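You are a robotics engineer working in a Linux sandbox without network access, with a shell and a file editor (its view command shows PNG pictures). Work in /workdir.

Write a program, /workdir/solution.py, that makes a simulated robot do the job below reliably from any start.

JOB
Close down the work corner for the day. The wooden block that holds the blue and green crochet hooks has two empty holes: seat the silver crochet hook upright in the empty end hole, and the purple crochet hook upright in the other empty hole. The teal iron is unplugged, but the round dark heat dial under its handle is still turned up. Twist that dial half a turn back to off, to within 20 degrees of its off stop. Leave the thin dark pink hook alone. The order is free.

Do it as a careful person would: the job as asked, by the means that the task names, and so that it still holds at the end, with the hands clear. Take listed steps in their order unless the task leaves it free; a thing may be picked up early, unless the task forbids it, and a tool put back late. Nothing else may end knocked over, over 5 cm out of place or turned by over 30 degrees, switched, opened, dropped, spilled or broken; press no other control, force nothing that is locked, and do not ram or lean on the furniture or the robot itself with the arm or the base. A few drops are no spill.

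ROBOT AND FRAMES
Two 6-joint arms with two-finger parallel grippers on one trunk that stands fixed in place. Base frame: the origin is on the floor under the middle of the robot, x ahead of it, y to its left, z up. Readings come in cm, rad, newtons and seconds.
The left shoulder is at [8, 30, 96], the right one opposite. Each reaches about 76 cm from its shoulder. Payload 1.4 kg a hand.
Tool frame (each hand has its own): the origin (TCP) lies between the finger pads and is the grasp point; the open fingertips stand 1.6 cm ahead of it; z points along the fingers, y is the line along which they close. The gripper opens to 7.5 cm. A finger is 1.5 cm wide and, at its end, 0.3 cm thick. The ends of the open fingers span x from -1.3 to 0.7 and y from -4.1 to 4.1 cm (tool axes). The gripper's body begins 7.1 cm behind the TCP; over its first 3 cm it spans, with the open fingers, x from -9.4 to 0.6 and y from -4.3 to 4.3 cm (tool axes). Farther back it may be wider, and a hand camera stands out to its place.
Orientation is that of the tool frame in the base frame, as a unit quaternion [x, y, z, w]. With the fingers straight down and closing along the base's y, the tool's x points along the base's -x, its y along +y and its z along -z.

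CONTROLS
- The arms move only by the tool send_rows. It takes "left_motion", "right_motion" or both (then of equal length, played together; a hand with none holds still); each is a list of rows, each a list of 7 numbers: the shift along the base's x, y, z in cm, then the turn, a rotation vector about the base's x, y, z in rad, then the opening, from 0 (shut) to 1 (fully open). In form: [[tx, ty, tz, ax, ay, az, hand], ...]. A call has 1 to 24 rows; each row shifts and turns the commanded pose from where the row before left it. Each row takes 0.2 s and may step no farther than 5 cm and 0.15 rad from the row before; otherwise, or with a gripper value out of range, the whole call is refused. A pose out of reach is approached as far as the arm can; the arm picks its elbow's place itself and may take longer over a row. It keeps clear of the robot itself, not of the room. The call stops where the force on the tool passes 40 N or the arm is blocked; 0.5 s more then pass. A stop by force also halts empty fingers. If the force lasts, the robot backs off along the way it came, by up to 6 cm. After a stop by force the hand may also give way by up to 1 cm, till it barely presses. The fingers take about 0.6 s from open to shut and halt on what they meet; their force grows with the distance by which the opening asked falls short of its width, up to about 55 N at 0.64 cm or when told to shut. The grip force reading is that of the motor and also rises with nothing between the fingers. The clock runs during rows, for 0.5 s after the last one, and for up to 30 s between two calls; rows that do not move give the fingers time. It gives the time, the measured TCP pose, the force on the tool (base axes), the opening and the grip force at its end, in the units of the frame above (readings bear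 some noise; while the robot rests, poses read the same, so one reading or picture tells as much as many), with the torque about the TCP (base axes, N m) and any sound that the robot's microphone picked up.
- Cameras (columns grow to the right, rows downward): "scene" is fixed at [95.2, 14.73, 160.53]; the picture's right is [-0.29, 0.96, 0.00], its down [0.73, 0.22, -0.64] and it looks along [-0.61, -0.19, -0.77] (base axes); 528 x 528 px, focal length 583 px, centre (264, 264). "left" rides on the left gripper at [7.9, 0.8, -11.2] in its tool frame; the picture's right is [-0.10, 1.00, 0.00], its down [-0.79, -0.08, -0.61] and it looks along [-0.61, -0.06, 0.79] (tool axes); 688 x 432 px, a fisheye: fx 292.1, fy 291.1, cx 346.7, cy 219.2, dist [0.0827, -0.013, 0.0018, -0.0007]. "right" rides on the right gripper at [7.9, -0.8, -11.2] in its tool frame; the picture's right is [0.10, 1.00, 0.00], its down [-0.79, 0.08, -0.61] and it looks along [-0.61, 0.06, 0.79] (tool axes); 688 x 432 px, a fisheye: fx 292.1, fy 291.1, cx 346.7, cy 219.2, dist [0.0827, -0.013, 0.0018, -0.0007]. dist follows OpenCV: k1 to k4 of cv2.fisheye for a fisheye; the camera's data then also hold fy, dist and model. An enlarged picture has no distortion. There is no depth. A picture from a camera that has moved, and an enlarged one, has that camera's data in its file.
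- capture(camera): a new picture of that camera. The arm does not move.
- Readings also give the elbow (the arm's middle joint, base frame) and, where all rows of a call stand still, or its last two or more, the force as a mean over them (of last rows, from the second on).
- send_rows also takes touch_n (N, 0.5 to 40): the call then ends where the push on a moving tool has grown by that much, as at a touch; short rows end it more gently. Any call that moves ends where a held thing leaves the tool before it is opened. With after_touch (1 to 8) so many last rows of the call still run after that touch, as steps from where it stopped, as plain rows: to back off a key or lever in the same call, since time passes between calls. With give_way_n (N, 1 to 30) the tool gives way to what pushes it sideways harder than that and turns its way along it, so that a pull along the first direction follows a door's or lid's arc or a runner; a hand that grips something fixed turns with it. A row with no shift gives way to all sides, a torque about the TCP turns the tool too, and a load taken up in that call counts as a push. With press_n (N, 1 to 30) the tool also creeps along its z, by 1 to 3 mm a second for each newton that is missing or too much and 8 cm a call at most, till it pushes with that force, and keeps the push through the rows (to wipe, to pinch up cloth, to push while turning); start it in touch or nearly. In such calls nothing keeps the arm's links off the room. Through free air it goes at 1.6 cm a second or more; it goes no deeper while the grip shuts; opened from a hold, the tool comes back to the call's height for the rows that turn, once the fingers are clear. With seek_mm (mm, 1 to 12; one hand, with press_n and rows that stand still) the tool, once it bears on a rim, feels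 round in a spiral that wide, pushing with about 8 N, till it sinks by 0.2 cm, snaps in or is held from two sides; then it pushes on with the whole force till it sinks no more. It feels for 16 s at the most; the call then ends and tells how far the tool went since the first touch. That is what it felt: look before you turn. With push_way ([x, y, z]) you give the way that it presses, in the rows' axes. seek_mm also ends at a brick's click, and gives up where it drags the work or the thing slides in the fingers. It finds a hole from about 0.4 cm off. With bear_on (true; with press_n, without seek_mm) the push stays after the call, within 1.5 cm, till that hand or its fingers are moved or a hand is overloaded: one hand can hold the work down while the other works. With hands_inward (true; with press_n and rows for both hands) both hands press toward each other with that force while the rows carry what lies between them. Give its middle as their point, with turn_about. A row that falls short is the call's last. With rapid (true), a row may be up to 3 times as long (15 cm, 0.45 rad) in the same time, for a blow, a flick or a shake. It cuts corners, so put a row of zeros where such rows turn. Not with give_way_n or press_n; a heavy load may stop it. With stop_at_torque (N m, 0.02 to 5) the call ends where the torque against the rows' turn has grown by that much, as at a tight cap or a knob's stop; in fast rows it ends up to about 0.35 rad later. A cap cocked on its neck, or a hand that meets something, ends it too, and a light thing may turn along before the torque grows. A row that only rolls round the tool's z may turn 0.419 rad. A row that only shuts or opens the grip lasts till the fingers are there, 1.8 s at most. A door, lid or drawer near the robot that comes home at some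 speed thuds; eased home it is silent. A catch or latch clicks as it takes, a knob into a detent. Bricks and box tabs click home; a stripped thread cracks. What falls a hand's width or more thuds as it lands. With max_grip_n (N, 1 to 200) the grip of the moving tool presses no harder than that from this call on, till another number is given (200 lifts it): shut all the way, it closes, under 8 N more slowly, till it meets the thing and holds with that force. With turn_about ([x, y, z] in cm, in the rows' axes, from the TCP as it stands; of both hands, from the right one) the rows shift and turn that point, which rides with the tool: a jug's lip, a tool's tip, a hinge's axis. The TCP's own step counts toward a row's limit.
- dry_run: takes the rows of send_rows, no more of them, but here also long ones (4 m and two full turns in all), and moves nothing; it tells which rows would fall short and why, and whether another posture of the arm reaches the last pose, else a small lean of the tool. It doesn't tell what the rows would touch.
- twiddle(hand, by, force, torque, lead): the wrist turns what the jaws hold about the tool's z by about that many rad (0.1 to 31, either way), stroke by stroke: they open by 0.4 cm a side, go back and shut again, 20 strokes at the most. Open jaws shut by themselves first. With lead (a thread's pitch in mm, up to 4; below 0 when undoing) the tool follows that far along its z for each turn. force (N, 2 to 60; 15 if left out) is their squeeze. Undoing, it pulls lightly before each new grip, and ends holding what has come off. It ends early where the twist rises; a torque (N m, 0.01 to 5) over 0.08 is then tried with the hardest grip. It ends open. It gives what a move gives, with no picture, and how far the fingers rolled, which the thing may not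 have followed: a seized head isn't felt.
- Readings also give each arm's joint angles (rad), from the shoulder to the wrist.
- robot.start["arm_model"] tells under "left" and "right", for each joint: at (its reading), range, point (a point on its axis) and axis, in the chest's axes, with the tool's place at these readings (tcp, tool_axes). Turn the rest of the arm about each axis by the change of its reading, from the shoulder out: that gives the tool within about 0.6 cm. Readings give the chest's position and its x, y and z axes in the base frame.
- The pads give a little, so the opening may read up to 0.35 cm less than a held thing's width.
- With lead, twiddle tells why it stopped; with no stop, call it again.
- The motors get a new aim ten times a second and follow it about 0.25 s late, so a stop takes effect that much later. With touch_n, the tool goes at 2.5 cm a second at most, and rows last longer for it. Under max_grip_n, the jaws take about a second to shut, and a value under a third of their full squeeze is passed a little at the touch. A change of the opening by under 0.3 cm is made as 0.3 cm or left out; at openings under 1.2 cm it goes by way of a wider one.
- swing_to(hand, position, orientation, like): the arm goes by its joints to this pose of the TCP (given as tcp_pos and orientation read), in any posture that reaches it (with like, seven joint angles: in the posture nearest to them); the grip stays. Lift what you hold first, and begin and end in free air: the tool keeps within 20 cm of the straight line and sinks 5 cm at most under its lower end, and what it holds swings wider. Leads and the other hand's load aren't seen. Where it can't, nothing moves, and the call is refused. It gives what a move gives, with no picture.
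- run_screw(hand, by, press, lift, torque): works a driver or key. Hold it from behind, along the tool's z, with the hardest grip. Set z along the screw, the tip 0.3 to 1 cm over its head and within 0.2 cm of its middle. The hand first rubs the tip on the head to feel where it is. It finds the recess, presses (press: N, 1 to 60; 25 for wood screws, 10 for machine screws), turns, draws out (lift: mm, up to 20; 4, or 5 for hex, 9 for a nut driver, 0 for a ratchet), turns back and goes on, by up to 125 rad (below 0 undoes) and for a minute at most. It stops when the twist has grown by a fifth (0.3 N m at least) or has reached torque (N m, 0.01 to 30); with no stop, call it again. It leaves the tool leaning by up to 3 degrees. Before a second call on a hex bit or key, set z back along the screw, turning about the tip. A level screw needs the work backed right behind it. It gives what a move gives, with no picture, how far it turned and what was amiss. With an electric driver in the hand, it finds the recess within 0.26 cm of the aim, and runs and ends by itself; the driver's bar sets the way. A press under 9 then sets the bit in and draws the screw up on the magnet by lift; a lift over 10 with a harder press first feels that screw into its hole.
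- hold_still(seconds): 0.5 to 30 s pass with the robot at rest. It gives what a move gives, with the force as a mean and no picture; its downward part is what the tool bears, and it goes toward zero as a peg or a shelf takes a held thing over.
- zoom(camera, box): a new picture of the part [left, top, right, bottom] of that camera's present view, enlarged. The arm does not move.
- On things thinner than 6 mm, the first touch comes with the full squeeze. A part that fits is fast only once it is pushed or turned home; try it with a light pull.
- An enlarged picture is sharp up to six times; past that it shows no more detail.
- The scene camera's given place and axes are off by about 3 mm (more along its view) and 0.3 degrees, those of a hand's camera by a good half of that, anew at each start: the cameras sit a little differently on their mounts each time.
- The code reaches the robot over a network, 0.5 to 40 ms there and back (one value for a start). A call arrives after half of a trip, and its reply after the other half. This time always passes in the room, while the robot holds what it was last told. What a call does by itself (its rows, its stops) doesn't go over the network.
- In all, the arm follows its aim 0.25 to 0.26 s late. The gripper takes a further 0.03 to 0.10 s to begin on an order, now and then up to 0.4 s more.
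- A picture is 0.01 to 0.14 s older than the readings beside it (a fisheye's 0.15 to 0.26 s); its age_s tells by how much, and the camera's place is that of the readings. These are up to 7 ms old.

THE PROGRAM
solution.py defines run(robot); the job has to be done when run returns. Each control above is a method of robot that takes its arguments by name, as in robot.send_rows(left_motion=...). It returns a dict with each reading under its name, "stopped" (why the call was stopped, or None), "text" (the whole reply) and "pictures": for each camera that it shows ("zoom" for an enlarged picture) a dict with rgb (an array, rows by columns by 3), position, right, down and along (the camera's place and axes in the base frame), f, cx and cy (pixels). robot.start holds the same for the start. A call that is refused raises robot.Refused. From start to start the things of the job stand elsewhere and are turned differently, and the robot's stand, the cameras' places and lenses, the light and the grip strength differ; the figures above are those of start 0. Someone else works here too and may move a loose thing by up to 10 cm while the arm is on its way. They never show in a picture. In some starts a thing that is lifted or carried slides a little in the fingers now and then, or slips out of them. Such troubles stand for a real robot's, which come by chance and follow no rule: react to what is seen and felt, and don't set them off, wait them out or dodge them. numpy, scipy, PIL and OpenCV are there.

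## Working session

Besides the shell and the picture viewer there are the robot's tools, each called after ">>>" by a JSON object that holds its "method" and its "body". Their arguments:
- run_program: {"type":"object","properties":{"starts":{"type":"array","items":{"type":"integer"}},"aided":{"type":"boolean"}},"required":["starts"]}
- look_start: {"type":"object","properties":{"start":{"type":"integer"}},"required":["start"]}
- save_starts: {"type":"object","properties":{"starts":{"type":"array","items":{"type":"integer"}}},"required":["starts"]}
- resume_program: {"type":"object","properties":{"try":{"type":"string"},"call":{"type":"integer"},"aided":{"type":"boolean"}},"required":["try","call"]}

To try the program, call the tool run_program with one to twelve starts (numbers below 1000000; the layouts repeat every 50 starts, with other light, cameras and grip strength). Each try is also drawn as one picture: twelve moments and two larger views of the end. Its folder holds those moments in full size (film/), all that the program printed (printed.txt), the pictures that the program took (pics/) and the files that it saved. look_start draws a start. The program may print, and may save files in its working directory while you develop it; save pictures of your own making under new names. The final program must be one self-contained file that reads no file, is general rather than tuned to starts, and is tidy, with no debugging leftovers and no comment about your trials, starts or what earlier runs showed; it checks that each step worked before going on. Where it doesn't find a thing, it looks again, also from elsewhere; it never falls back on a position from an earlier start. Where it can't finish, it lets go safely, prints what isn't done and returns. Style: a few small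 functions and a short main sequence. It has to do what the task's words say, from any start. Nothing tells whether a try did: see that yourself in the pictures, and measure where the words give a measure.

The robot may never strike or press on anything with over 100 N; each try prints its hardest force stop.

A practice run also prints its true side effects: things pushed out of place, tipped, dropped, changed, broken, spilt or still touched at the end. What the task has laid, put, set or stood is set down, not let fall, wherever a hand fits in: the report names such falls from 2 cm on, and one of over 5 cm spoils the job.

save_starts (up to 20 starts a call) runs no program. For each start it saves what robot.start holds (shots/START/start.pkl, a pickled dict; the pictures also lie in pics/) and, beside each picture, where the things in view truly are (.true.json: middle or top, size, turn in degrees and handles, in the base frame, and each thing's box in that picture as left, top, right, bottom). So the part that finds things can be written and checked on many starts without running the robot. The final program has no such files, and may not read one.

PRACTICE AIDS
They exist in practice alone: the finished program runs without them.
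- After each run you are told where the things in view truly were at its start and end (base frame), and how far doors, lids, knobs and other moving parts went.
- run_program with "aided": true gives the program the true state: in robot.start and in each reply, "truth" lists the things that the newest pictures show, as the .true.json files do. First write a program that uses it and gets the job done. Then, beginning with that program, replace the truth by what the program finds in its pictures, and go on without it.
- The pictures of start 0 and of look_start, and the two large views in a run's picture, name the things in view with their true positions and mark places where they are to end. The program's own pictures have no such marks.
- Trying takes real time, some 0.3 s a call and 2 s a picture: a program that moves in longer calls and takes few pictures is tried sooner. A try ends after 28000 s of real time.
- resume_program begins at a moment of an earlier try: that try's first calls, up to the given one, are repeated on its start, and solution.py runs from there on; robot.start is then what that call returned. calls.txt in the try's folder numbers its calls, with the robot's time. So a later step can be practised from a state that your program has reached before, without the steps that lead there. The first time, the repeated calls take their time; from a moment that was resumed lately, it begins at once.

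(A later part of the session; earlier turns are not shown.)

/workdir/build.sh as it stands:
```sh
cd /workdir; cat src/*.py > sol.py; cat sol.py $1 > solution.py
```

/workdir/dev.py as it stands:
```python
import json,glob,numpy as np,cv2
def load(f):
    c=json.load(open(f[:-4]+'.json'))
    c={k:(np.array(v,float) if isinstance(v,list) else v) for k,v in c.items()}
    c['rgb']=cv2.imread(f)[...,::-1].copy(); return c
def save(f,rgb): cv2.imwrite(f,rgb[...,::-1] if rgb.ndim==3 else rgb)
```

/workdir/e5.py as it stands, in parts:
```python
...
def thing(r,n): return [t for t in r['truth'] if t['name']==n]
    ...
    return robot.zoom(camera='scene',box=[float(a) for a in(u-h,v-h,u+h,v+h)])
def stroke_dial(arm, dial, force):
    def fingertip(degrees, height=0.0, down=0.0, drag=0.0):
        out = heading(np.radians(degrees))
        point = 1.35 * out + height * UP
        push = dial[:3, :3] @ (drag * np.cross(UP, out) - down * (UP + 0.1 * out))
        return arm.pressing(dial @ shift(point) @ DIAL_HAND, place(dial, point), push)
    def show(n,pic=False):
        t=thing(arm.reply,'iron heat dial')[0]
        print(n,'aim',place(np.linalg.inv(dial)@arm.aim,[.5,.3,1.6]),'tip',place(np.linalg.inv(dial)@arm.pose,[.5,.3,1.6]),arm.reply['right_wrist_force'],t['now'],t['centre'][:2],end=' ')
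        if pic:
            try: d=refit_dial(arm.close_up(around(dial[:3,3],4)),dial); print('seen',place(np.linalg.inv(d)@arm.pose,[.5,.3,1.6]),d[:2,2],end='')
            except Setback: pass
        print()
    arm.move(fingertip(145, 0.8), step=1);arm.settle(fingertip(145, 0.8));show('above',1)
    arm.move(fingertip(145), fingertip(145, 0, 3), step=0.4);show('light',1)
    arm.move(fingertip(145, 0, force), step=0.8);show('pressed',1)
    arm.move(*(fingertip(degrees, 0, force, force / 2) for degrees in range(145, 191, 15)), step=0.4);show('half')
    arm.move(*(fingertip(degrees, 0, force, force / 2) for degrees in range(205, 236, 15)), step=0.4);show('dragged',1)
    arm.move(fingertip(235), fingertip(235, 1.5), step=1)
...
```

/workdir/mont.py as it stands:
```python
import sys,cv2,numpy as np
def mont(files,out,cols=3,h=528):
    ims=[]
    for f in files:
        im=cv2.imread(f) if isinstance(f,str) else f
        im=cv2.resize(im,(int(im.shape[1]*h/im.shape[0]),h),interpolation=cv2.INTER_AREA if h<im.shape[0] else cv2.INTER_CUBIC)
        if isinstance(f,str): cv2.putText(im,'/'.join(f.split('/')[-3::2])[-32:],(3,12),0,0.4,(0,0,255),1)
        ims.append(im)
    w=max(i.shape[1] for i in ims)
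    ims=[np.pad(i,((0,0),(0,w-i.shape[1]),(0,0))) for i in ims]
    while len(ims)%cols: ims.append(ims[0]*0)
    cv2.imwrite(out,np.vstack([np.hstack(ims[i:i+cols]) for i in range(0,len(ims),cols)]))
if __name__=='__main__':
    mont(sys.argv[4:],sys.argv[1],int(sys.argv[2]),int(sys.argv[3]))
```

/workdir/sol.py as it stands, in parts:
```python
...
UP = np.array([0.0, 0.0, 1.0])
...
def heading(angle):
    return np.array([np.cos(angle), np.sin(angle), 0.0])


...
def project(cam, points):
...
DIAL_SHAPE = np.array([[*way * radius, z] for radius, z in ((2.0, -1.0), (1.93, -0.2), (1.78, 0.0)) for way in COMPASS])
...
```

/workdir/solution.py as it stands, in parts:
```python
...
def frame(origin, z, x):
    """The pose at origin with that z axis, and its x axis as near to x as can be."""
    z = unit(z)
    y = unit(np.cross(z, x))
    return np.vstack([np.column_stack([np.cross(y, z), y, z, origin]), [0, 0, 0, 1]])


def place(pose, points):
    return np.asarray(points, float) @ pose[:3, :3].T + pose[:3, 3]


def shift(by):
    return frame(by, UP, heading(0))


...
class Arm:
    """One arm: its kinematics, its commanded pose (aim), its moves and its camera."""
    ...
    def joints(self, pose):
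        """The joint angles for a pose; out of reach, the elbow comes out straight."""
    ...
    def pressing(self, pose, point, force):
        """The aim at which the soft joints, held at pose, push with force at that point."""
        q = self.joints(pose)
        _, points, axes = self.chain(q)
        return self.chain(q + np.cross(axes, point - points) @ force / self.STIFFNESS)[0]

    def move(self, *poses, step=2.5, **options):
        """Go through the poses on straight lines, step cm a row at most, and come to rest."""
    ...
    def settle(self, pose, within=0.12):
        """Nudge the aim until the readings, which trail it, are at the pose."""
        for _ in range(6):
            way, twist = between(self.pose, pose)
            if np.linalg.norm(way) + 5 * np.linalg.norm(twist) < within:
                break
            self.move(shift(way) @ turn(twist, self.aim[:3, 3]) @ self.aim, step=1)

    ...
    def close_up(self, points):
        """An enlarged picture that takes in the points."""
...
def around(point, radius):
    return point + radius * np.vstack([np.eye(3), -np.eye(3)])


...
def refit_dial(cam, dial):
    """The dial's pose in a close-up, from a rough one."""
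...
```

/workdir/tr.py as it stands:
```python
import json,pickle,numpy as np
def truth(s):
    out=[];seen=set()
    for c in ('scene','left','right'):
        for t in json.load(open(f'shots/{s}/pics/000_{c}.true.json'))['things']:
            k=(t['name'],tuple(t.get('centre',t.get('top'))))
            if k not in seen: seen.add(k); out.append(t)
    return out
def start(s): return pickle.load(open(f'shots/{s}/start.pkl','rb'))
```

>>> {"method": "run_program", "body": {"starts": [24,27,11], "aided": true}}

```text
start 24: the program ran to its end; ended at 102 s after 75 calls; force stops 0; side effects: none; picture: runs/014_start24/film.png
truly, at the start (base frame, cm): iron heat dial middle [48.0, -27.5, 81.9], turned to 180.0 degrees (shut 0.0, open 270.0); crochet hook middle [43.2, 4.8, 74.4], turned -63.0 degrees; fourth hook slot top [57.0, 4.0, 75.0], turned -90.0 degrees; crochet hook middle [52.2, 27.7, 74.4], turned 126.0 degrees; third hook slot top [57.0, 8.0, 75.0], turned -90.0 degrees; iron middle [48.0, -26.0, 81.6], turned -90.0 degrees; yarn scale tare button middle [38.4, 38.5, 75.9], slid to -0.0 (shut 0.0, open 0.2); yarn scale middle [47.0, 44.0, 74.9], turned -90.0 degrees; crochet hook middle [57.0, 16.0, 82.5], turned 9.0 degrees; crochet hook middle [56.5, 12.5, 82.4], turned 136.0 degrees; hook stand middle [57.0, 10.0, 76.7], turned -90.0 degrees; bead bowl middle [68.0, 26.0, 76.6], turned -90.0 degrees; granny square middle [70.0, 42.0, 74.3], its own corners [[62.1, 45.0, 74.3], [67.0, 34.1, 74.3], [77.9, 39.0, 74.3], [73.0, 49.9, 74.3]], 100% lying open; cotton lining middle [74.5, -30.4, 75.3], its own corners [[64.6, -19.7, 75.3], [63.5, -39.1, 75.3], [83.1, -40.4, 75.7], [84.3, -21.0, 75.3]], 100% lying open; felt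 pressing mat middle [74.0, -24.5, 74.6], turned -90.0 degrees; crochet hook middle [73.0, 8.0, 74.2], turned -90.0 degrees
truly, at the end (base frame, cm): iron heat dial middle [48.2, -27.5, 81.9], turned to 171.6 degrees (shut 0.0, open 270.0); crochet hook middle [43.2, 4.8, 74.4], turned -63.0 degrees; fourth hook slot top [57.0, 4.0, 75.0], turned -90.0 degrees; crochet hook middle [52.2, 27.7, 74.4], turned 126.0 degrees; third hook slot top [57.0, 8.0, 75.0], turned -90.0 degrees; iron middle [48.2, -26.0, 81.6], turned -89.0 degrees; yarn scale tare button middle [38.4, 38.5, 75.9], slid to -0.0 (shut 0.0, open 0.2); crochet hook middle [57.0, 16.0, 82.5], turned 9.0 degrees; yarn scale middle [47.0, 44.0, 74.9], turned -90.0 degrees; crochet hook middle [56.5, 12.5, 82.4], turned 136.0 degrees; hook stand middle [57.0, 10.0, 76.7], turned -90.0 degrees; bead bowl middle [68.0, 26.0, 76.6], turned -90.0 degrees; cotton lining middle [74.5, -30.4, 75.3], its own corners [[64.6, -19.7, 75.3], [63.5, -39.1, 75.3], [83.1, -40.4, 75.7], [84.3, -21.0, 75.3]], 100% lying open; felt pressing mat middle [74.0, -24.5, 74.6], turned -90.0 degrees; granny square middle [70.0, 42.0, 74.3], its own corners [[62.1, 45.0, 74.3], [67.0, 34.1, 74.3], [77.9, 39.0, 74.3], [73.0, 49.9, 74.3]], 100% lying open
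truly, parts that move: iron heat dial turns from 0 (shut) to 270 (open) degrees: 180 at the start, 171.1 to 180 on the way, 171.6 at the end; yarn scale tare button slides from 0 (shut) to 2 (open) mm: -0 at the start, -0 to -0 on the way, -0 at the end

start 27: the program ran to its end; ended at 97 s after 70 calls; force stops 0; side effects: none; picture: runs/014_start27/film.png
truly, at the start (base frame, cm): iron heat dial middle [43.0, -27.5, 81.9], turned to 180.0 degrees (shut 0.0, open 270.0); crochet hook middle [39.1, -1.0, 74.4], turned -29.0 degrees; fourth hook slot top [52.0, 4.0, 75.0], turned -90.0 degrees; crochet hook middle [42.0, 25.6, 74.4], turned 13.0 degrees; third hook slot top [52.0, 8.0, 75.0], turned -90.0 degrees; iron middle [43.0, -26.0, 81.6], turned -90.0 degrees; yarn scale tare button middle [33.4, 38.5, 75.9], slid to -0.0 (shut 0.0, open 0.2); crochet hook middle [52.0, 16.0, 82.5], turned 9.0 degrees; yarn scale middle [42.0, 44.0, 74.9], turned -90.0 degrees; crochet hook middle [51.5, 12.5, 82.4], turned 136.0 degrees; hook stand middle [52.0, 10.0, 76.7], turned -90.0 degrees; bead bowl middle [63.0, 26.0, 76.6], turned -90.0 degrees; granny square middle [65.0, 42.0, 74.3], its own corners [[57.1, 45.0, 74.3], [62.0, 34.1, 74.3], [72.9, 39.0, 74.3], [68.0, 49.9, 74.3]], 100% lying open; cotton lining middle [69.5, -30.4, 75.3], its own corners [[59.6, -19.7, 75.3], [58.5, -39.1, 75.3], [78.1, -40.4, 75.7], [79.3, -21.0, 75.3]], 100% lying open; felt pressing mat middle [69.0, -24.5, 74.6], turned -90.0 degrees; crochet hook middle [68.0, 8.0, 74.2], turned -90.0 degrees
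truly, at the end (base frame, cm): iron heat dial middle [43.1, -27.5, 81.9], turned to 180.0 degrees (shut 0.0, open 270.0); crochet hook middle [39.1, -1.0, 74.4], turned -29.0 degrees; crochet hook middle [42.0, 25.6, 74.4], turned 13.0 degrees; iron middle [43.1, -26.0, 81.6], turned -90.0 degrees; yarn scale tare button middle [33.4, 38.5, 75.9], slid to -0.0 (shut 0.0, open 0.2); crochet hook middle [52.0, 16.0, 82.5], turned 9.0 degrees; crochet hook middle [51.5, 12.5, 82.4], turned 136.0 degrees; yarn scale middle [42.0, 44.0, 74.9], turned -90.0 degrees; hook stand middle [52.0, 10.0, 76.7], turned -90.0 degrees; bead bowl middle [63.0, 26.0, 76.6], turned -90.0 degrees; granny square middle [65.0, 42.0, 74.3], its own corners [[57.1, 45.0, 74.3], [62.0, 34.1, 74.3], [72.9, 39.0, 74.3], [68.0, 49.9, 74.3]], 100% lying open; cotton lining middle [69.5, -30.4, 75.3], its own corners [[59.6, -19.7, 75.3], [58.5, -39.1, 75.3], [78.1, -40.4, 75.7], [79.3, -21.0, 75.3]], 100% lying open; felt pressing mat middle [69.0, -24.5, 74.6], turned -90.0 degrees; crochet hook middle [68.0, 8.0, 74.2], turned -90.0 degrees
truly, parts that move: iron heat dial turns from 0 (shut) to 270 (open) degrees: 180 at the start, 179.5 to 180 on the way, 180 at the end; yarn scale tare button slides from 0 (shut) to 2 (open) mm: -0 at the start, -0 to -0 on the way, -0 at the end

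start 11: the program ran to its end; ended at 99 s after 72 calls; force stops 0; side effects: none; picture: runs/014_start11/film.png
truly, at the start (base frame, cm): iron heat dial middle [43.0, -17.5, 81.9], turned to 180.0 degrees (shut 0.0, open 270.0); crochet hook middle [35.1, 16.7, 74.4], turned -127.0 degrees; fourth hook slot top [52.0, 14.0, 75.0], turned -90.0 degrees; crochet hook middle [37.3, 37.7, 74.4], turned 41.0 degrees; third hook slot top [52.0, 18.0, 75.0], turned -90.0 degrees; crochet hook middle [52.0, 26.0, 82.5], turned 9.0 degrees; crochet hook middle [51.5, 22.5, 82.4], turned 136.0 degrees; iron middle [43.0, -16.0, 81.6], turned -90.0 degrees; hook stand middle [52.0, 20.0, 76.7], turned -90.0 degrees; yarn scale tare button middle [33.4, 48.5, 75.9], slid to -0.0 (shut 0.0, open 0.2); bead bowl middle [63.0, 36.0, 76.6], turned -90.0 degrees; yarn scale middle [42.0, 54.0, 74.9], turned -90.0 degrees; cotton lining middle [69.5, -20.4, 75.3], its own corners [[59.6, -9.7, 75.3], [58.5, -29.1, 75.3], [78.1, -30.4, 75.7], [79.3, -11.0, 75.3]], 100% lying open; crochet hook middle [68.0, 18.0, 74.2], turned -90.0 degrees; felt pressing mat middle [69.0, -14.5, 74.6], turned -90.0 degrees; granny square middle [65.0, 52.0, 74.3], its own corners [[57.1, 55.0, 74.3], [62.0, 44.1, 74.3], [72.9, 49.0, 74.3], [68.0, 59.9, 74.3]], 100% lying open
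truly, at the end (base frame, cm): iron heat dial middle [43.7, -17.4, 81.9], turned to 53.3 degrees (shut 0.0, open 270.0); crochet hook middle [35.1, 16.7, 74.4], turned -127.0 degrees; fourth hook slot top [52.0, 14.0, 75.0], turned -90.0 degrees; crochet hook middle [37.3, 37.7, 74.4], turned 41.0 degrees; iron middle [43.6, -15.9, 81.6], turned -88.0 degrees; crochet hook middle [52.0, 26.0, 82.5], turned 9.0 degrees; crochet hook middle [51.5, 22.5, 82.4], turned 136.0 degrees; hook stand middle [52.0, 20.0, 76.7], turned -90.0 degrees; yarn scale tare button middle [33.4, 48.5, 75.9], slid to -0.0 (shut 0.0, open 0.2); yarn scale middle [42.0, 54.0, 74.9], turned -90.0 degrees; bead bowl middle [63.0, 36.0, 76.6], turned -90.0 degrees; cotton lining middle [69.5, -20.4, 75.3], its own corners [[59.6, -9.7, 75.3], [58.5, -29.1, 75.3], [78.1, -30.4, 75.7], [79.3, -11.0, 75.3]], 100% lying open; felt pressing mat middle [69.0, -14.5, 74.6], turned -90.0 degrees; crochet hook middle [68.0, 18.0, 74.2], turned -90.0 degrees; granny square middle [65.0, 52.0, 74.3], its own corners [[57.1, 55.0, 74.3], [62.0, 44.1, 74.3], [72.9, 49.0, 74.3], [68.0, 59.9, 74.3]], 100% lying open; lid middle [80.0, 31.0, 83.4], turned -90.0 degrees
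truly, parts that move: iron heat dial turns from 0 (shut) to 270 (open) degrees: 180 at the start, 53.3 to 180 on the way, 53.3 at the end; yarn scale tare button slides from 0 (shut) to 2 (open) mm: -0 at the start, -0 to -0 on the way, -0 at the end
```

```bash
cd /workdir && for s in 24 27 11; do echo == $s; sed 's/ *$//' runs/014_start$s/printed.txt | tr -s ' '; done
```

```text
== 24
turned 0 [180.0]
above aim [-1.11 0.69 0.74] tip [-1.11 0.69 0.77] [-0.2, 0.1, 1.6] 180.0 [48.0, -27.5] seen [-0.93 0.78 1.22] [-0.04 0.01]
light aim [-2.63 0.48 -1.63] tip [-2.05 0.58 -0.83] [-2.6, -0.4, 2.4] 180.0 [48.0, -27.5] seen [-1.68 0.68 -0.27] [-0.04 0.02]
pressed aim [-5.94 -0.17 -4.56] tip [-2.49 0.56 -1.27] [-0.7, -0.2, 6.9] 177.6 [48.0, -27.5] seen [-2.06 0.6 -0.49] [-0.03 0.01]
half aim [-6. -3.05 -4.21] tip [-6.26 -3. -4.58] [0.9, 1.2, -1.6] 171.1 [48.0, -27.5]
dragged aim [-3.55 -2.25 -3.1 ] tip [-4.25 -2.38 -3.45] [-2.5, 0.0, 1.1] 171.2 [48.0, -27.5] seen [-3.91 -2.01 -2.92] [-0.05 0.03]
turned 8 [171.3]
above aim [-1.11 0.63 0.6 ] tip [-1.15 0.71 0.78] [-3.7, -1.7, 0.0] 171.3 [48.1, -27.5] seen [-1.03 0.9 1.31] [-0.05 0.01]
light aim [-2.63 0.48 -1.63] tip [-2.3 0.56 -1.08] [0.2, -1.1, 1.6] 171.3 [48.1, -27.5] seen [-2.13 0.7 -0.52] [-0.04 0.02]
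pressed aim [-5.93 -0.19 -4.54] tip [-5.71 -0.07 -4.23] [-2.0, 0.2, 0.7] 171.3 [48.1, -27.5] seen [-5.16 0.24 -3.44] [-0.02 0.02]
half aim [-5.99 -3.07 -4.2 ] tip [-6.37 -3. -4.54] [2.4, 1.8, -2.1] 171.3 [48.1, -27.5]
dragged aim [-3.55 -2.26 -3.09] tip [-4.07 -2.24 -3.31] [-1.7, 0.6, -0.2] 171.3 [48.1, -27.5] seen [-3.86 -1.66 -2.82] [-0.05 0.03]
turned 8 [171.4]
above aim [-1.25 0.59 0.82] tip [-1.06 0.85 0.82] [2.7, -0.4, -2.2] 171.4 [48.2, -27.5] seen [-0.99 1.11 1.22] [-0.05 0.01]
light aim [-2.63 0.47 -1.62] tip [-2.26 0.63 -1.02] [-0.2, -0.4, 1.0] 171.4 [48.2, -27.5] seen [-2.05 0.82 -0.49] [-0.05 0.01]
pressed aim [-5.94 -0.19 -4.54] tip [-5.7 0.06 -3.87] [0.3, -0.3, 1.2] 171.4 [48.2, -27.5] seen [-5.31 0.23 -3.28] [-0.03 0.01]
half aim [-6. -3.08 -4.19] tip [-6.53 -2.93 -4.52] [1.1, 1.9, -1.4] 171.4 [48.2, -27.5]
dragged aim [-3.55 -2.27 -3.08] tip [-4.08 -2.23 -3.31] [-1.7, -0.5, -0.8] 171.4 [48.2, -27.5] seen [-3.87 -1.63 -2.84] [-0.05 0.03]
turned 8 [171.5]
above aim [-0.57 0.66 0.73] tip [-1.13 0.72 0.75] [-3.4, 0.2, 2.4] 171.5 [48.2, -27.5] seen [-1.08 1.05 1.26] [-0.05 0.01]
light aim [-2.63 0.48 -1.63] tip [-2.46 0.75 -1.17] [-0.4, -0.1, 0.9] 171.5 [48.2, -27.5] seen [-2.25 0.94 -0.58] [-0.04 0.02]
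pressed aim [-7.1 -0.43 -5.42] tip [-6.82 -0.08 -4.93] [-0.4, -0.4, 1.7] 171.5 [48.2, -27.5] seen [-6.42 0.11 -4.2 ] [-0.04 0.01]
half aim [-7.12 -3.7 -4.99] tip [-7.9 -3.52 -5.37] [1.7, 0.2, -1.3] 171.5 [48.2, -27.5]
dragged aim [-4.21 -2.53 -3.73] tip [-4.83 -2.33 -3.94] [-1.4, -1.2, 0.3] 171.5 [48.2, -27.5] seen [-4.66 -1.77 -3.45] [-0.05 0.03]
the dial does not follow the fingertip

== 27
turned 0 [180.0]
above aim [-0.75 0.83 1.06] tip [-1.07 0.82 0.85] [-3.5, -0.3, 0.5] 180.0 [43.0, -27.5] seen [-1.08 1.01 1.03] [0.01 0.01]
light aim [-2.57 0.44 -1.5 ] tip [-2.15 0.65 -1.09] [-2.6, -0.9, 2.4] 180.0 [43.0, -27.5] seen [-2.06 0.82 -0.84] [0.01 0.01]
pressed aim [-5.75 -0.3 -4.2 ] tip [-5.44 -0.18 -3.96] [-1.3, 0.2, 0.7] 179.9 [43.0, -27.5] seen [-5.28 0.1 -3.63] [0.02 0. ]
half aim [-5.93 -3.02 -3.93] tip [-6.27 -3.11 -4.28] [0.6, 1.5, -2.3] 179.9 [43.0, -27.5]
dragged aim [-3.49 -2.23 -2.81] tip [-3.91 -2.38 -3.2 ] [-2.0, 1.8, 0.1] 179.9 [43.0, -27.5] seen [-3.88 -1.92 -3.07] [-0. 0.02]
turned 2 [179.9]
above aim [-0.8 0.88 1.02] tip [-1.05 0.74 0.72] [-3.0, -1.5, 0.5] 179.9 [43.0, -27.5] seen [-1.07 0.91 0.96] [0.01 0.01]
light aim [-2.57 0.43 -1.5 ] tip [-2.1 0.45 -1.05] [0.8, -1.3, 1.1] 179.9 [43.0, -27.5] seen [-2. 0.66 -0.76] [0.01 0.01]
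pressed aim [-5.73 -0.32 -4.19] tip [-5.39 -0.34 -3.96] [0.8, -0.6, 0.9] 179.9 [43.0, -27.5] seen [-5.22 -0.08 -3.59] [0.02 0.01]
half aim [-5.92 -3.04 -3.92] tip [-6.16 -3.12 -4.24] [1.8, 1.7, -2.1] 179.9 [43.0, -27.5]
dragged aim [-3.48 -2.24 -2.81] tip [-3.88 -2.39 -3.2 ] [-1.3, 0.4, -0.2] 179.9 [43.0, -27.5] seen [-3.83 -1.79 -3.03] [0.01 0.02]
turned 2 [179.9]
above aim [-0.98 0.88 1.15] tip [-0.92 0.78 0.89] [2.7, 1.3, -1.3] 179.9 [43.1, -27.5] seen [-0.95 0.99 1.09] [ 0. -0.]
light aim [-2.57 0.43 -1.5 ] tip [-2.03 0.46 -1.08] [-0.4, -0.9, 2.5] 179.9 [43.1, -27.5] seen [-1.95 0.83 -0.79] [0.01 0.01]
pressed aim [-5.74 -0.32 -4.19] tip [-5.36 -0.24 -3.89] [-0.6, 1.3, 2.0] 179.5 [43.1, -27.5] seen [-5.2 0.14 -3.55] [0.02 0.01]
half aim [-5.92 -3.04 -3.93] tip [-6.05 -3.13 -4.13] [1.5, 1.2, -1.5] 179.5 [43.1, -27.5]
dragged aim [-3.48 -2.24 -2.82] tip [-3.86 -2.45 -3.15] [-2.0, -0.1, 0.4] 179.5 [43.1, -27.5] seen [-3.8 -1.8 -3.01] [0.01 0.02]
turned 2 [179.5]
above aim [-1.38 0.74 0.76] tip [-1.09 0.78 0.73] [1.6, 0.6, 0.2] 179.5 [43.1, -27.5] seen [-1.11 1.11 0.91] [0.01 0.01]
light aim [-2.57 0.43 -1.5 ] tip [-1.8 0.55 -0.93] [0.3, 0.0, 1.9] 179.6 [43.1, -27.5] seen [-1.75 0.99 -0.67] [0.01 0.01]
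pressed aim [-6.86 -0.59 -4.98] tip [-6.32 -0.53 -4.8 ] [0.8, 0.3, 1.2] 180.0 [43.1, -27.5] seen [-6.18 -0.04 -4.43] [0.02 0. ]
half aim [-7.03 -3.66 -4.64] tip [-7.42 -3.79 -5.14] [-0.3, 1.6, -1.6] 180.0 [43.1, -27.5]
dragged aim [-4.12 -2.5 -3.38] tip [-4.21 -2.7 -3.57] [-0.2, 0.7, 1.0] 180.0 [43.1, -27.5] seen [-4.36 -2.09 -3.57] [-0. 0.02]
the dial does not follow the fingertip

== 11
turned 0 [180.0]
above aim [-1.22 0.76 0.6 ] tip [-1.06 0.86 0.81] [0.7, 0.1, 1.2] 180.0 [43.0, -17.5] seen [-1.09 0.73 0.8 ] [0.06 0.06]
light aim [-2.26 0.18 -1.44] tip [-1.62 0.45 -0.45] [1.2, 0.3, 2.7] 179.9 [43.0, -17.5] seen [-1.62 0.4 -0.44] [0.07 0.07]
pressed aim [-4.78 -1.14 -4.08] tip [-1.69 0.39 -0.57] [0.0, 0.6, 7.9] 179.3 [43.0, -17.5] seen [-1.62 0.39 -0.44] [0.08 0.07]
half aim [-5.18 -4.28 -4.06] tip [-5.46 -4.39 -4.38] [0.8, 2.1, -1.2] 139.6 [43.0, -17.5]
dragged aim [-3.09 -3.18 -3.05] tip [-3.78 -3.61 -3.51] [-2.0, 0.6, -0.6] 139.6 [43.0, -17.5] seen [-3.86 -3.59 -3.46] [0.07 0.07]
turned 40 [139.6]
above aim [-1.11 0.73 0.62] tip [-1.07 0.81 0.77] [1.3, 2.3, 0.6] 139.6 [43.2, -17.5] seen [-1.28 0.9 0.81] [0.06 0.06]
light aim [-2.26 0.18 -1.44] tip [-1.77 0.51 -0.64] [-0.7, -0.5, 3.3] 139.5 [43.2, -17.5] seen [-1.89 0.55 -0.57] [0.07 0.07]
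pressed aim [-4.77 -1.14 -4.08] tip [-4.24 -0.86 -3.51] [-0.2, 0.5, 1.2] 133.3 [43.2, -17.5] seen [-4.29 -0.71 -3.32] [0.07 0.07]
half aim [-5.17 -4.29 -4.05] tip [-5.28 -4.26 -4.33] [2.6, 2.4, -2.2] 133.3 [43.2, -17.5]
dragged aim [-3.08 -3.18 -3.05] tip [-3.68 -3.6 -3.58] [-0.7, 0.3, -0.3] 133.3 [43.2, -17.5] seen [-3.88 -3.49 -3.48] [0.06 0.08]
turned 48 [133.3]
above aim [-1.13 0.78 0.73] tip [-1.14 0.82 0.73] [1.2, 1.5, 0.8] 133.3 [43.3, -17.5] seen [-1.3 0.9 0.75] [0.06 0.07]
light aim [-2.26 0.18 -1.45] tip [-1.59 0.54 -0.55] [0.4, 1.5, 3.6] 133.3 [43.3, -17.5] seen [-1.75 0.69 -0.5 ] [0.07 0.07]
pressed aim [-4.77 -1.14 -4.1 ] tip [-2.06 0.2 -0.97] [-0.1, 0.4, 7.6] 121.8 [43.3, -17.5] seen [-2.14 0.27 -0.73] [0.07 0.06]
half aim [-5.17 -4.29 -4.07] tip [-5.43 -4.35 -4.46] [0.7, 2.3, -1.6] 119.1 [43.3, -17.5]
dragged aim [-3.08 -3.19 -3.07] tip [-3.65 -3.64 -3.62] [-2.4, 0.8, -0.9] 119.1 [43.3, -17.5] seen [-3.87 -3.51 -3.47] [0.06 0.07]
turned 64 [119.1]
above aim [-0.85 0.95 0.89] tip [-1.14 0.73 0.78] [-3.6, -1.0, 0.7] 119.1 [43.5, -17.5] seen [-1.31 0.85 0.83] [0.06 0.07]
light aim [-2.27 0.18 -1.46] tip [-1.54 0.64 -0.46] [-1.0, -0.6, 2.3] 118.9 [43.5, -17.5] seen [-1.61 0.68 -0.41] [0.07 0.07]
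pressed aim [-5.67 -1.61 -4.93] tip [-1.65 0.34 -0.73] [-0.9, -0.9, 8.2] 113.2 [43.5, -17.5] seen [-1.61 0.47 -0.46] [0.08 0.07]
half aim [-6.12 -5.21 -4.83] tip [-6.36 -5.34 -5.18] [0.3, -0.2, 0.1] 53.3 [43.5, -17.5]
dragged aim [-3.64 -3.66 -3.72] tip [-3.96 -3.89 -4.19] [-1.2, 1.1, -1.4] 53.3 [43.5, -17.5] seen [-4.14 -3.76 -4.08] [0.06 0.08]
the dial does not follow the fingertip
```

```bash
cd /workdir && python3 - <<'E'
s=open('e5.py').read()
a=s.index('def stroke_dial'); b=s.index('def run')
s=s[:a]+'''LOW_HAND = frame([0, 0, 0], [0.78, 0.0, -0.62], [0, -1, -0.4]) @ shift([-0.5, -0.3, -1.6])
def stroke_dial(arm, dial, force):
    force=4
    def fingertip(ahead, height, down=0.0):
        point = np.array([ahead, -1.15, height])
        return arm.pressing(dial @ shift(point) @ LOW_HAND, place(dial, point), -down * dial[:3, 2])
    def show(n,pic=False):
        t=thing(arm.reply,'iron heat dial')[0];d=dial
        print(n,'aim',place(np.linalg.inv(dial)@arm.aim,[.5,.3,1.6]),'tip',place(np.linalg.inv(dial)@arm.pose,[.5,.3,1.6]),arm.reply['right_wrist_force'],t['now'],t['centre'][:2],end=' ')
        if pic:
            try: d=refit_dial(arm.close_up(around(dial[:3,3],4)),dial); print('seen',place(np.linalg.inv(d)@arm.pose,[.5,.3,1.6]),d[:2,2],end='')
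            except Setback: pass
        print(); return d
    arm.move(fingertip(-0.9, 0.7), step=1);arm.settle(fingertip(-0.9, 0.7));show('above',1)
    arm.move(fingertip(-0.9,-0.8), fingertip(-0.9,-0.8, force), step=0.4);show('pressed',1)
    arm.move(fingertip(1.4,-0.8, force), step=0.4);show('dragged',1)
    arm.move(fingertip(0.2,-0.3),fingertip(-0.9, 0.7), step=1)
'''+s[b:]
open('e5.py','w').write(s)
E
sh build.sh e5.py; cat > t.py <<'E'
from solution import *
import tr
class Rb: start=tr.start(0)
R=Arm(Rb,'right')
print(LOW_HAND)
for x in (43,53):
  for y in (-27.5,-17.5): print(R.joints(shift([x-1,y-1,82.4])@LOW_HAND))
E
python3 t.py
```

```text
[[-0.19 -0.59  0.78 -0.98]
 [-0.95  0.3   0.    0.39]
 [-0.23 -0.75 -0.62  1.34]
 [ 0.    0.    0.    1.  ]]
[ 0.26  0.15  2.74 -0.63 -0.2  -1.1 ]
[ 0.61  0.26  2.55 -0.47 -0.47 -0.85]
[ 0.18  0.42  2.33 -0.5  -0.14 -1.15]
[ 0.45  0.5   2.18 -0.38 -0.35 -0.97]
```

>>> {"method": "run_program", "body": {"starts": [24,11], "aided": true}}

```text
start 24: the program ran to its end; ended at 79 s after 63 calls; force stops 0; side effects: none; picture: runs/015_start24/film.png
truly, at the start (base frame, cm): iron heat dial middle [48.0, -27.5, 81.9], turned to 180.0 degrees (shut 0.0, open 270.0); crochet hook middle [43.2, 4.8, 74.4], turned -63.0 degrees; fourth hook slot top [57.0, 4.0, 75.0], turned -90.0 degrees; crochet hook middle [52.2, 27.7, 74.4], turned 126.0 degrees; third hook slot top [57.0, 8.0, 75.0], turned -90.0 degrees; iron middle [48.0, -26.0, 81.6], turned -90.0 degrees; yarn scale tare button middle [38.4, 38.5, 75.9], slid to -0.0 (shut 0.0, open 0.2); yarn scale middle [47.0, 44.0, 74.9], turned -90.0 degrees; crochet hook middle [57.0, 16.0, 82.5], turned 9.0 degrees; crochet hook middle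 [56.5, 12.5, 82.4], turned 136.0 degrees; hook stand middle [57.0, 10.0, 76.7], turned -90.0 degrees; bead bowl middle [68.0, 26.0, 76.6], turned -90.0 degrees; granny square middle [70.0, 42.0, 74.3], its own corners [[62.1, 45.0, 74.3], [67.0, 34.1, 74.3], [77.9, 39.0, 74.3], [73.0, 49.9, 74.3]], 100% lying open; cotton lining middle [74.5, -30.4, 75.3], its own corners [[64.6, -19.7, 75.3], [63.5, -39.1, 75.3], [83.1, -40.4, 75.7], [84.3, -21.0, 75.3]], 100% lying open; felt pressing mat middle [74.0, -24.5, 74.6], turned -90.0 degrees; crochet hook middle [73.0, 8.0, 74.2], turned -90.0 degrees
truly, at the end (base frame, cm): iron heat dial middle [51.4, -27.2, 81.9], turned to 179.7 degrees (shut 0.0, open 270.0); crochet hook middle [43.2, 4.8, 74.4], turned -63.0 degrees; fourth hook slot top [57.0, 4.0, 75.0], turned -90.0 degrees; crochet hook middle [52.2, 27.7, 74.4], turned 126.0 degrees; third hook slot top [57.0, 8.0, 75.0], turned -90.0 degrees; iron middle [51.8, -25.7, 81.6], turned -104.0 degrees; yarn scale tare button middle [38.4, 38.5, 75.9], slid to -0.0 (shut 0.0, open 0.2); crochet hook middle [57.0, 16.0, 82.5], turned 9.0 degrees; yarn scale middle [47.0, 44.0, 74.9], turned -90.0 degrees; crochet hook middle [56.5, 12.5, 82.4], turned 136.0 degrees; hook stand middle [57.0, 10.0, 76.7], turned -90.0 degrees; bead bowl middle [68.0, 26.0, 76.6], turned -90.0 degrees; felt pressing mat middle [74.0, -24.5, 74.6], turned -90.0 degrees; cotton lining middle [74.5, -30.4, 75.3], its own corners [[64.6, -19.7, 75.3], [63.5, -39.1, 75.3], [83.1, -40.4, 75.7], [84.3, -21.0, 75.3]], 100% lying open; granny square middle [70.0, 42.0, 74.3], its own corners [[62.1, 45.0, 74.3], [67.0, 34.1, 74.3], [77.9, 39.0, 74.3], [73.0, 49.9, 74.3]], 100% lying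 open
truly, parts that move: iron heat dial turns from 0 (shut) to 270 (open) degrees: 180 at the start, 178.8 to 180.7 on the way, 179.7 at the end; yarn scale tare button slides from 0 (shut) to 2 (open) mm: -0 at the start, -0 to -0 on the way, -0 at the end

start 11: the program ran to its end; ended at 76 s after 61 calls; force stops 0; side effects: none; picture: runs/015_start11/film.png
truly, at the start (base frame, cm): iron heat dial middle [43.0, -17.5, 81.9], turned to 180.0 degrees (shut 0.0, open 270.0); crochet hook middle [35.1, 16.7, 74.4], turned -127.0 degrees; fourth hook slot top [52.0, 14.0, 75.0], turned -90.0 degrees; crochet hook middle [37.3, 37.7, 74.4], turned 41.0 degrees; third hook slot top [52.0, 18.0, 75.0], turned -90.0 degrees; crochet hook middle [52.0, 26.0, 82.5], turned 9.0 degrees; crochet hook middle [51.5, 22.5, 82.4], turned 136.0 degrees; iron middle [43.0, -16.0, 81.6], turned -90.0 degrees; hook stand middle [52.0, 20.0, 76.7], turned -90.0 degrees; yarn scale tare button middle [33.4, 48.5, 75.9], slid to -0.0 (shut 0.0, open 0.2); bead bowl middle [63.0, 36.0, 76.6], turned -90.0 degrees; yarn scale middle [42.0, 54.0, 74.9], turned -90.0 degrees; cotton lining middle [69.5, -20.4, 75.3], its own corners [[59.6, -9.7, 75.3], [58.5, -29.1, 75.3], [78.1, -30.4, 75.7], [79.3, -11.0, 75.3]], 100% lying open; crochet hook middle [68.0, 18.0, 74.2], turned -90.0 degrees; felt pressing mat middle [69.0, -14.5, 74.6], turned -90.0 degrees; granny square middle [65.0, 52.0, 74.3], its own corners [[57.1, 55.0, 74.3], [62.0, 44.1, 74.3], [72.9, 49.0, 74.3], [68.0, 59.9, 74.3]], 100% lying open
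truly, at the end (base frame, cm): iron heat dial middle [45.6, -17.2, 81.9], turned to 180.3 degrees (shut 0.0, open 270.0); crochet hook middle [35.1, 16.7, 74.4], turned -127.0 degrees; fourth hook slot top [52.0, 14.0, 75.0], turned -90.0 degrees; crochet hook middle [37.3, 37.7, 74.4], turned 41.0 degrees; iron middle [45.9, -15.7, 81.6], turned -101.0 degrees; crochet hook middle [52.0, 26.0, 82.5], turned 9.0 degrees; crochet hook middle [51.5, 22.5, 82.4], turned 136.0 degrees; hook stand middle [52.0, 20.0, 76.7], turned -90.0 degrees; yarn scale tare button middle [33.4, 48.5, 75.9], slid to -0.0 (shut 0.0, open 0.2); yarn scale middle [42.0, 54.0, 74.9], turned -90.0 degrees; bead bowl middle [63.0, 36.0, 76.6], turned -90.0 degrees; felt pressing mat middle [69.0, -14.5, 74.6], turned -90.0 degrees; cotton lining middle [69.5, -20.4, 75.3], its own corners [[59.6, -9.7, 75.3], [58.5, -29.1, 75.3], [78.1, -30.4, 75.7], [79.3, -11.0, 75.3]], 100% lying open; crochet hook middle [68.0, 18.0, 74.2], turned -90.0 degrees; granny square middle [65.0, 52.0, 74.3], its own corners [[57.1, 55.0, 74.3], [62.0, 44.1, 74.3], [72.9, 49.0, 74.3], [68.0, 59.9, 74.3]], 100% lying open
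truly, parts that move: iron heat dial turns from 0 (shut) to 270 (open) degrees: 180 at the start, 178.9 to 180.6 on the way, 180.3 at the end; yarn scale tare button slides from 0 (shut) to 2 (open) mm: -0 at the start, -0 to -0 on the way, -0 at the end
```

```bash
cd /workdir && cat > pr.sh <<'E'
# print the log of the newest run batch (or batch $1)
n=${1:-$(ls /workdir/runs | tail -1 | cut -c1-3)}
for d in /workdir/runs/${n}_start${2:-*}; do echo "== $(basename $d)"; sed 's/ *$//' $d/printed.txt | tr -s ' ' | sed 's/\[ /[/g; s/ \]/]/g' | grep -v '^$'; done
E
sh pr.sh
```

```text
== 015_start11
turned 0 [180.0]
above aim [-0.87 -1.18 0.72] tip [-0.81 -1.11 0.69] [2.4, 2.3, -0.8] 180.0 [43.0, -17.5] seen [-0.91 -1.29 0.79] [0.09 0.07]
pressed aim [-2.33 -1.67 -2.72] tip [-0.89 -1.12 -0.61] [-0.8, -0.6, 3.6] 179.5 [43.0, -17.5] seen [-1.92 -1.85 0.35] [0.03 0.1]
dragged aim [-0.12 -1.67 -2.87] tip [0.66 -1.53 -0.64] [-7.8, -0.6, 8.5] 180.1 [43.8, -17.3] seen [-1.35 -2.59 0.42] [0.01 0.08]
turned -4 [180.6]
above aim [-1. -1.25 0.52] tip [-0.88 -1.14 0.72] [0.9, -0.5, 0.6] 180.6 [43.8, -17.3] seen [-1.07 -1.17 0.86] [0.09 0.07]
pressed aim [-2.34 -1.67 -2.77] tip [-0.77 -1.11 -0.58] [-1.4, -1.0, 5.9] 179.7 [43.8, -17.3] seen [-2.02 -1.74 0.45] [0.03 0.09]
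dragged aim [-0.13 -1.67 -2.91] tip [0.83 -1.23 -0.55] [-7.4, 1.1, 8.1] 179.7 [44.5, -17.3] seen [-0.86 -1.76 0.28] [0.03 0.07]
turned -6 [180.2]
above aim [-0.63 -1.07 0.91] tip [-0.88 -1.22 0.65] [-2.2, -1.2, 1.8] 180.2 [44.5, -17.3] seen [-1.08 -1.14 0.76] [0.09 0.07]
pressed aim [-2.36 -1.67 -2.81] tip [-0.75 -1.08 -0.61] [0.1, 0.2, 4.6] 179.8 [44.5, -17.3] seen [-1.91 -1.59 0.4] [0.03 0.08]
dragged aim [-0.15 -1.67 -2.96] tip [0.85 -1.2 -0.58] [-6.6, 1.0, 7.0] 179.6 [45.1, -17.2] seen [-0.79 -1.7 0.33] [0.03 0.04]
turned -8 [180.4]
above aim [-0.88 -1.28 0.79] tip [-0.89 -1.2 0.73] [-1.6, -1.0, 0.6] 180.4 [45.1, -17.2] seen [-1.07 -1.07 0.8] [0.09 0.07]
pressed aim [-2.38 -1.67 -2.85] tip [-0.77 -1.12 -0.58] [-0.3, -0.9, 3.2] 179.4 [45.1, -17.2] seen [-1.85 -1.62 0.36] [0.04 0.05]
dragged aim [-0.16 -1.67 -3.] tip [0.82 -1.2 -0.55] [-7.7, -0.3, 7.9] 178.9 [45.6, -17.2] seen [-0.77 -1.72 0.38] [0.02 0.09]
the dial does not follow the fingertip
== 015_start24
turned 0 [180.0]
above aim [0.58 -0.56 2.22] tip [-1.08 -1.28 0.48] [-2.3, -0.3, 0.1] 180.0 [48.0, -27.5] seen [-0.93 -1.14 0.72] [-0.03 0.02]
pressed aim [-2.95 -1.36 -3.17] tip [-0.91 -1.09 -0.75] [-1.5, -0.7, 5.4] 178.8 [48.2, -27.4] seen [-0.64 -1.03 -0.22] [-0.02 0.01]
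dragged aim [-0.7 -1.34 -3.3] tip [0.71 -1.02 -0.92] [-10.0, 0.9, 9.9] 179.6 [49.3, -27.3] seen [-0.23 -0.96 -0.2] [-0.02 0.02]
turned -8 [180.7]
above aim [-0.28 -0.93 1.3] tip [-0.95 -1.23 0.64] [-0.9, -0.5, 0.4] 180.5 [49.3, -27.3] seen [-0.93 -1.19 1.04] [-0.03 0.02]
pressed aim [-2.98 -1.35 -3.25] tip [-1.05 -1.09 -0.87] [0.9, 0.1, 5.0] 180.3 [49.4, -27.3] seen [-0.81 -1.06 -0.21] [-0.02 0.02]
dragged aim [-0.73 -1.33 -3.39] tip [0.42 -1.07 -1.06] [-7.8, 0.8, 7.6] 179.6 [50.1, -27.2] seen [-0.12 -0.97 -0.21] [-0.02 0.02]
turned -8 [180.2]
above aim [-0.61 -1.29 0.75] tip [-0.9 -1.2 0.65] [-3.0, 0.0, -0.1] 180.2 [50.1, -27.2] seen [-0.76 -0.97 1.03] [-0.02 0.02]
pressed aim [-2.99 -1.35 -3.3] tip [-0.88 -1. -0.8] [0.1, -1.2, 3.4] 180.2 [50.1, -27.2] seen [-0.54 -0.85 -0.18] [-0.02 0.02]
dragged aim [-0.74 -1.33 -3.44] tip [0.49 -0.88 -0.98] [-7.6, 1.8, 8.3] 179.8 [50.8, -27.2] seen [0.03 -0.7 -0.15] [-0.02 0.02]
turned -12 [180.1]
above aim [-0.58 -1.16 0.76] tip [-0.97 -1.19 0.63] [-4.4, -0.7, 2.7] 180.1 [50.8, -27.2] seen [-0.77 -1.06 1.06] [-0.02 0.02]
pressed aim [-3. -1.35 -3.34] tip [-1.03 -0.97 -0.85] [1.7, -1.1, 3.4] 180.0 [50.8, -27.2] seen [-0.58 -0.92 -0.21] [-0.02 0.01]
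dragged aim [-0.75 -1.33 -3.48] tip [0.39 -1.08 -1.01] [-7.5, 1.1, 8.0] 179.5 [51.4, -27.2] seen [0.14 -0.78 -0.14] [-0.02 0.03]
the dial does not follow the fingertip
```

```bash
cd /workdir && ls runs/015_start24/pics/*.png | head -20 | xargs -n1 basename | tr '\n' ' '; python3 mont.py my/a.png 4 380 $(ls runs/015_start24/pics/*zoom*.png | sed -n '3,6p') $(ls runs/015_start11/pics/*zoom*.png | sed -n '3,6p')  $(ls runs/014_start11/pics/*zoom*.png | sed -n '4,7p')
```

```text
000_left.png 000_right.png 000_scene.png 005_right.png 011_zoom.png 013_zoom.png 015_zoom.png 024_zoom.png 027_zoom.png 029_zoom.png 033_zoom.png 042_zoom.png 045_zoom.png 047_zoom.png 051_zoom.png 055_zoom.png 058_zoom.png 060_zoom.png 064_zoom.png 068_zoom.png 
```

View /workdir/my/a.png

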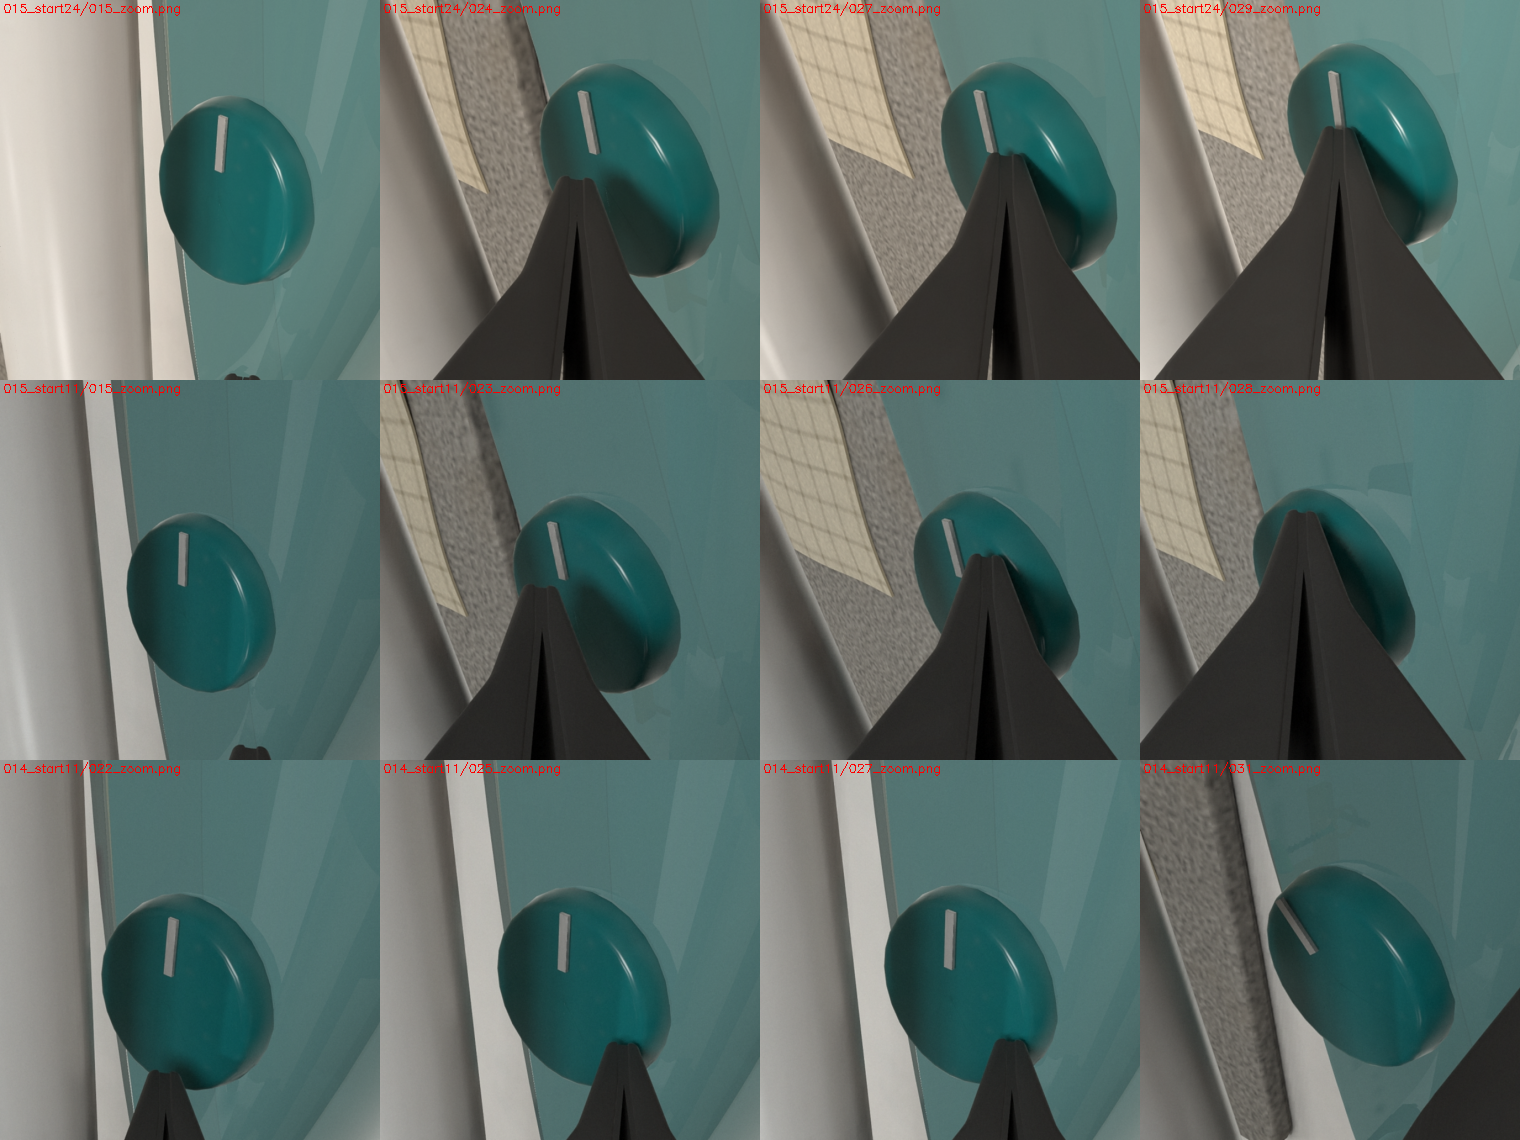

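```bash
cd /workdir && cat runs/015_start24/pics/027_zoom.json | head -c 700; echo; sed -n 20,30p runs/015_start24/calls.txt | cut -c1-200; cat > t.py <<'E'
from sol import *
import dev,tr
from mont import mont
np.set_printoptions(precision=2,suppress=True,linewidth=200)
ims=[]
for s,run,fs in((24,'015',('015','024','027')),(11,'014',('022','025','027'))):
  class Rb: start=tr.start(s)
  R=Arm(Rb,'right'); c0=Rb.start['pictures']['right']
  mount=np.linalg.inv(R.pose)@frame(c0['position'],c0['along'],c0['right']); print(mount[:3,3])
  T=[t for t in tr.truth(s) if 'dial' in t['name']][0]['centre']
  for f in fs:
    cam=dev.load(f'runs/{run}_start{s}/pics/{f}_zoom.png'); im=np.clip(cam['rgb'][...,::-1]*1.6,0,255).astype(np.uint8).copy()
    d=refit_dial(cam,frame(T,UP,heading(0)))
    for p in project(cam,place(d,DIAL_SHAPE)): cv2.circle(im,tuple(map(int,p)),1,(0,0,255),-1)
    for p in project(cam,place(d,[[x,y,0] for x in(-1,0,1) for y in (-1,0,1)])): cv2.circle(im,tuple(map(int,p)),2,(0,255,255),-1)
    u,v=project(cam,d[:3,3]).astype(int); im=np.pad(im,((250,250),(250,250),(0,0)))
    ims.append(im[v+10:v+490,u+30:u+490])
mont(ims,'my/a.png',3,500)
E
python3 t.py
```

```text
{"position": [35.4, -34.39, 90.69], "right": [-0.5663, 0.2168, -0.7952], "down": [-0.3704, 0.7949, 0.4805], "along": [0.7363, 0.5666, -0.3699], "f": 1581.0, "cx": 441.0, "cy": 488.0, "age_s": 0.232}
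20 27.7 s zoom
21 31.9 s send_rows
22 31.9 s zoom
23 33.9 s send_rows
24 33.9 s zoom
25 35.9 s send_rows
26 37.2 s send_rows
27 37.2 s zoom
28 39.3 s send_rows
29 40.2 s send_rows
30 41.1 s send_rows
[  8.06  -0.68 -11.27]
[  7.76  -0.92 -11.29]
```

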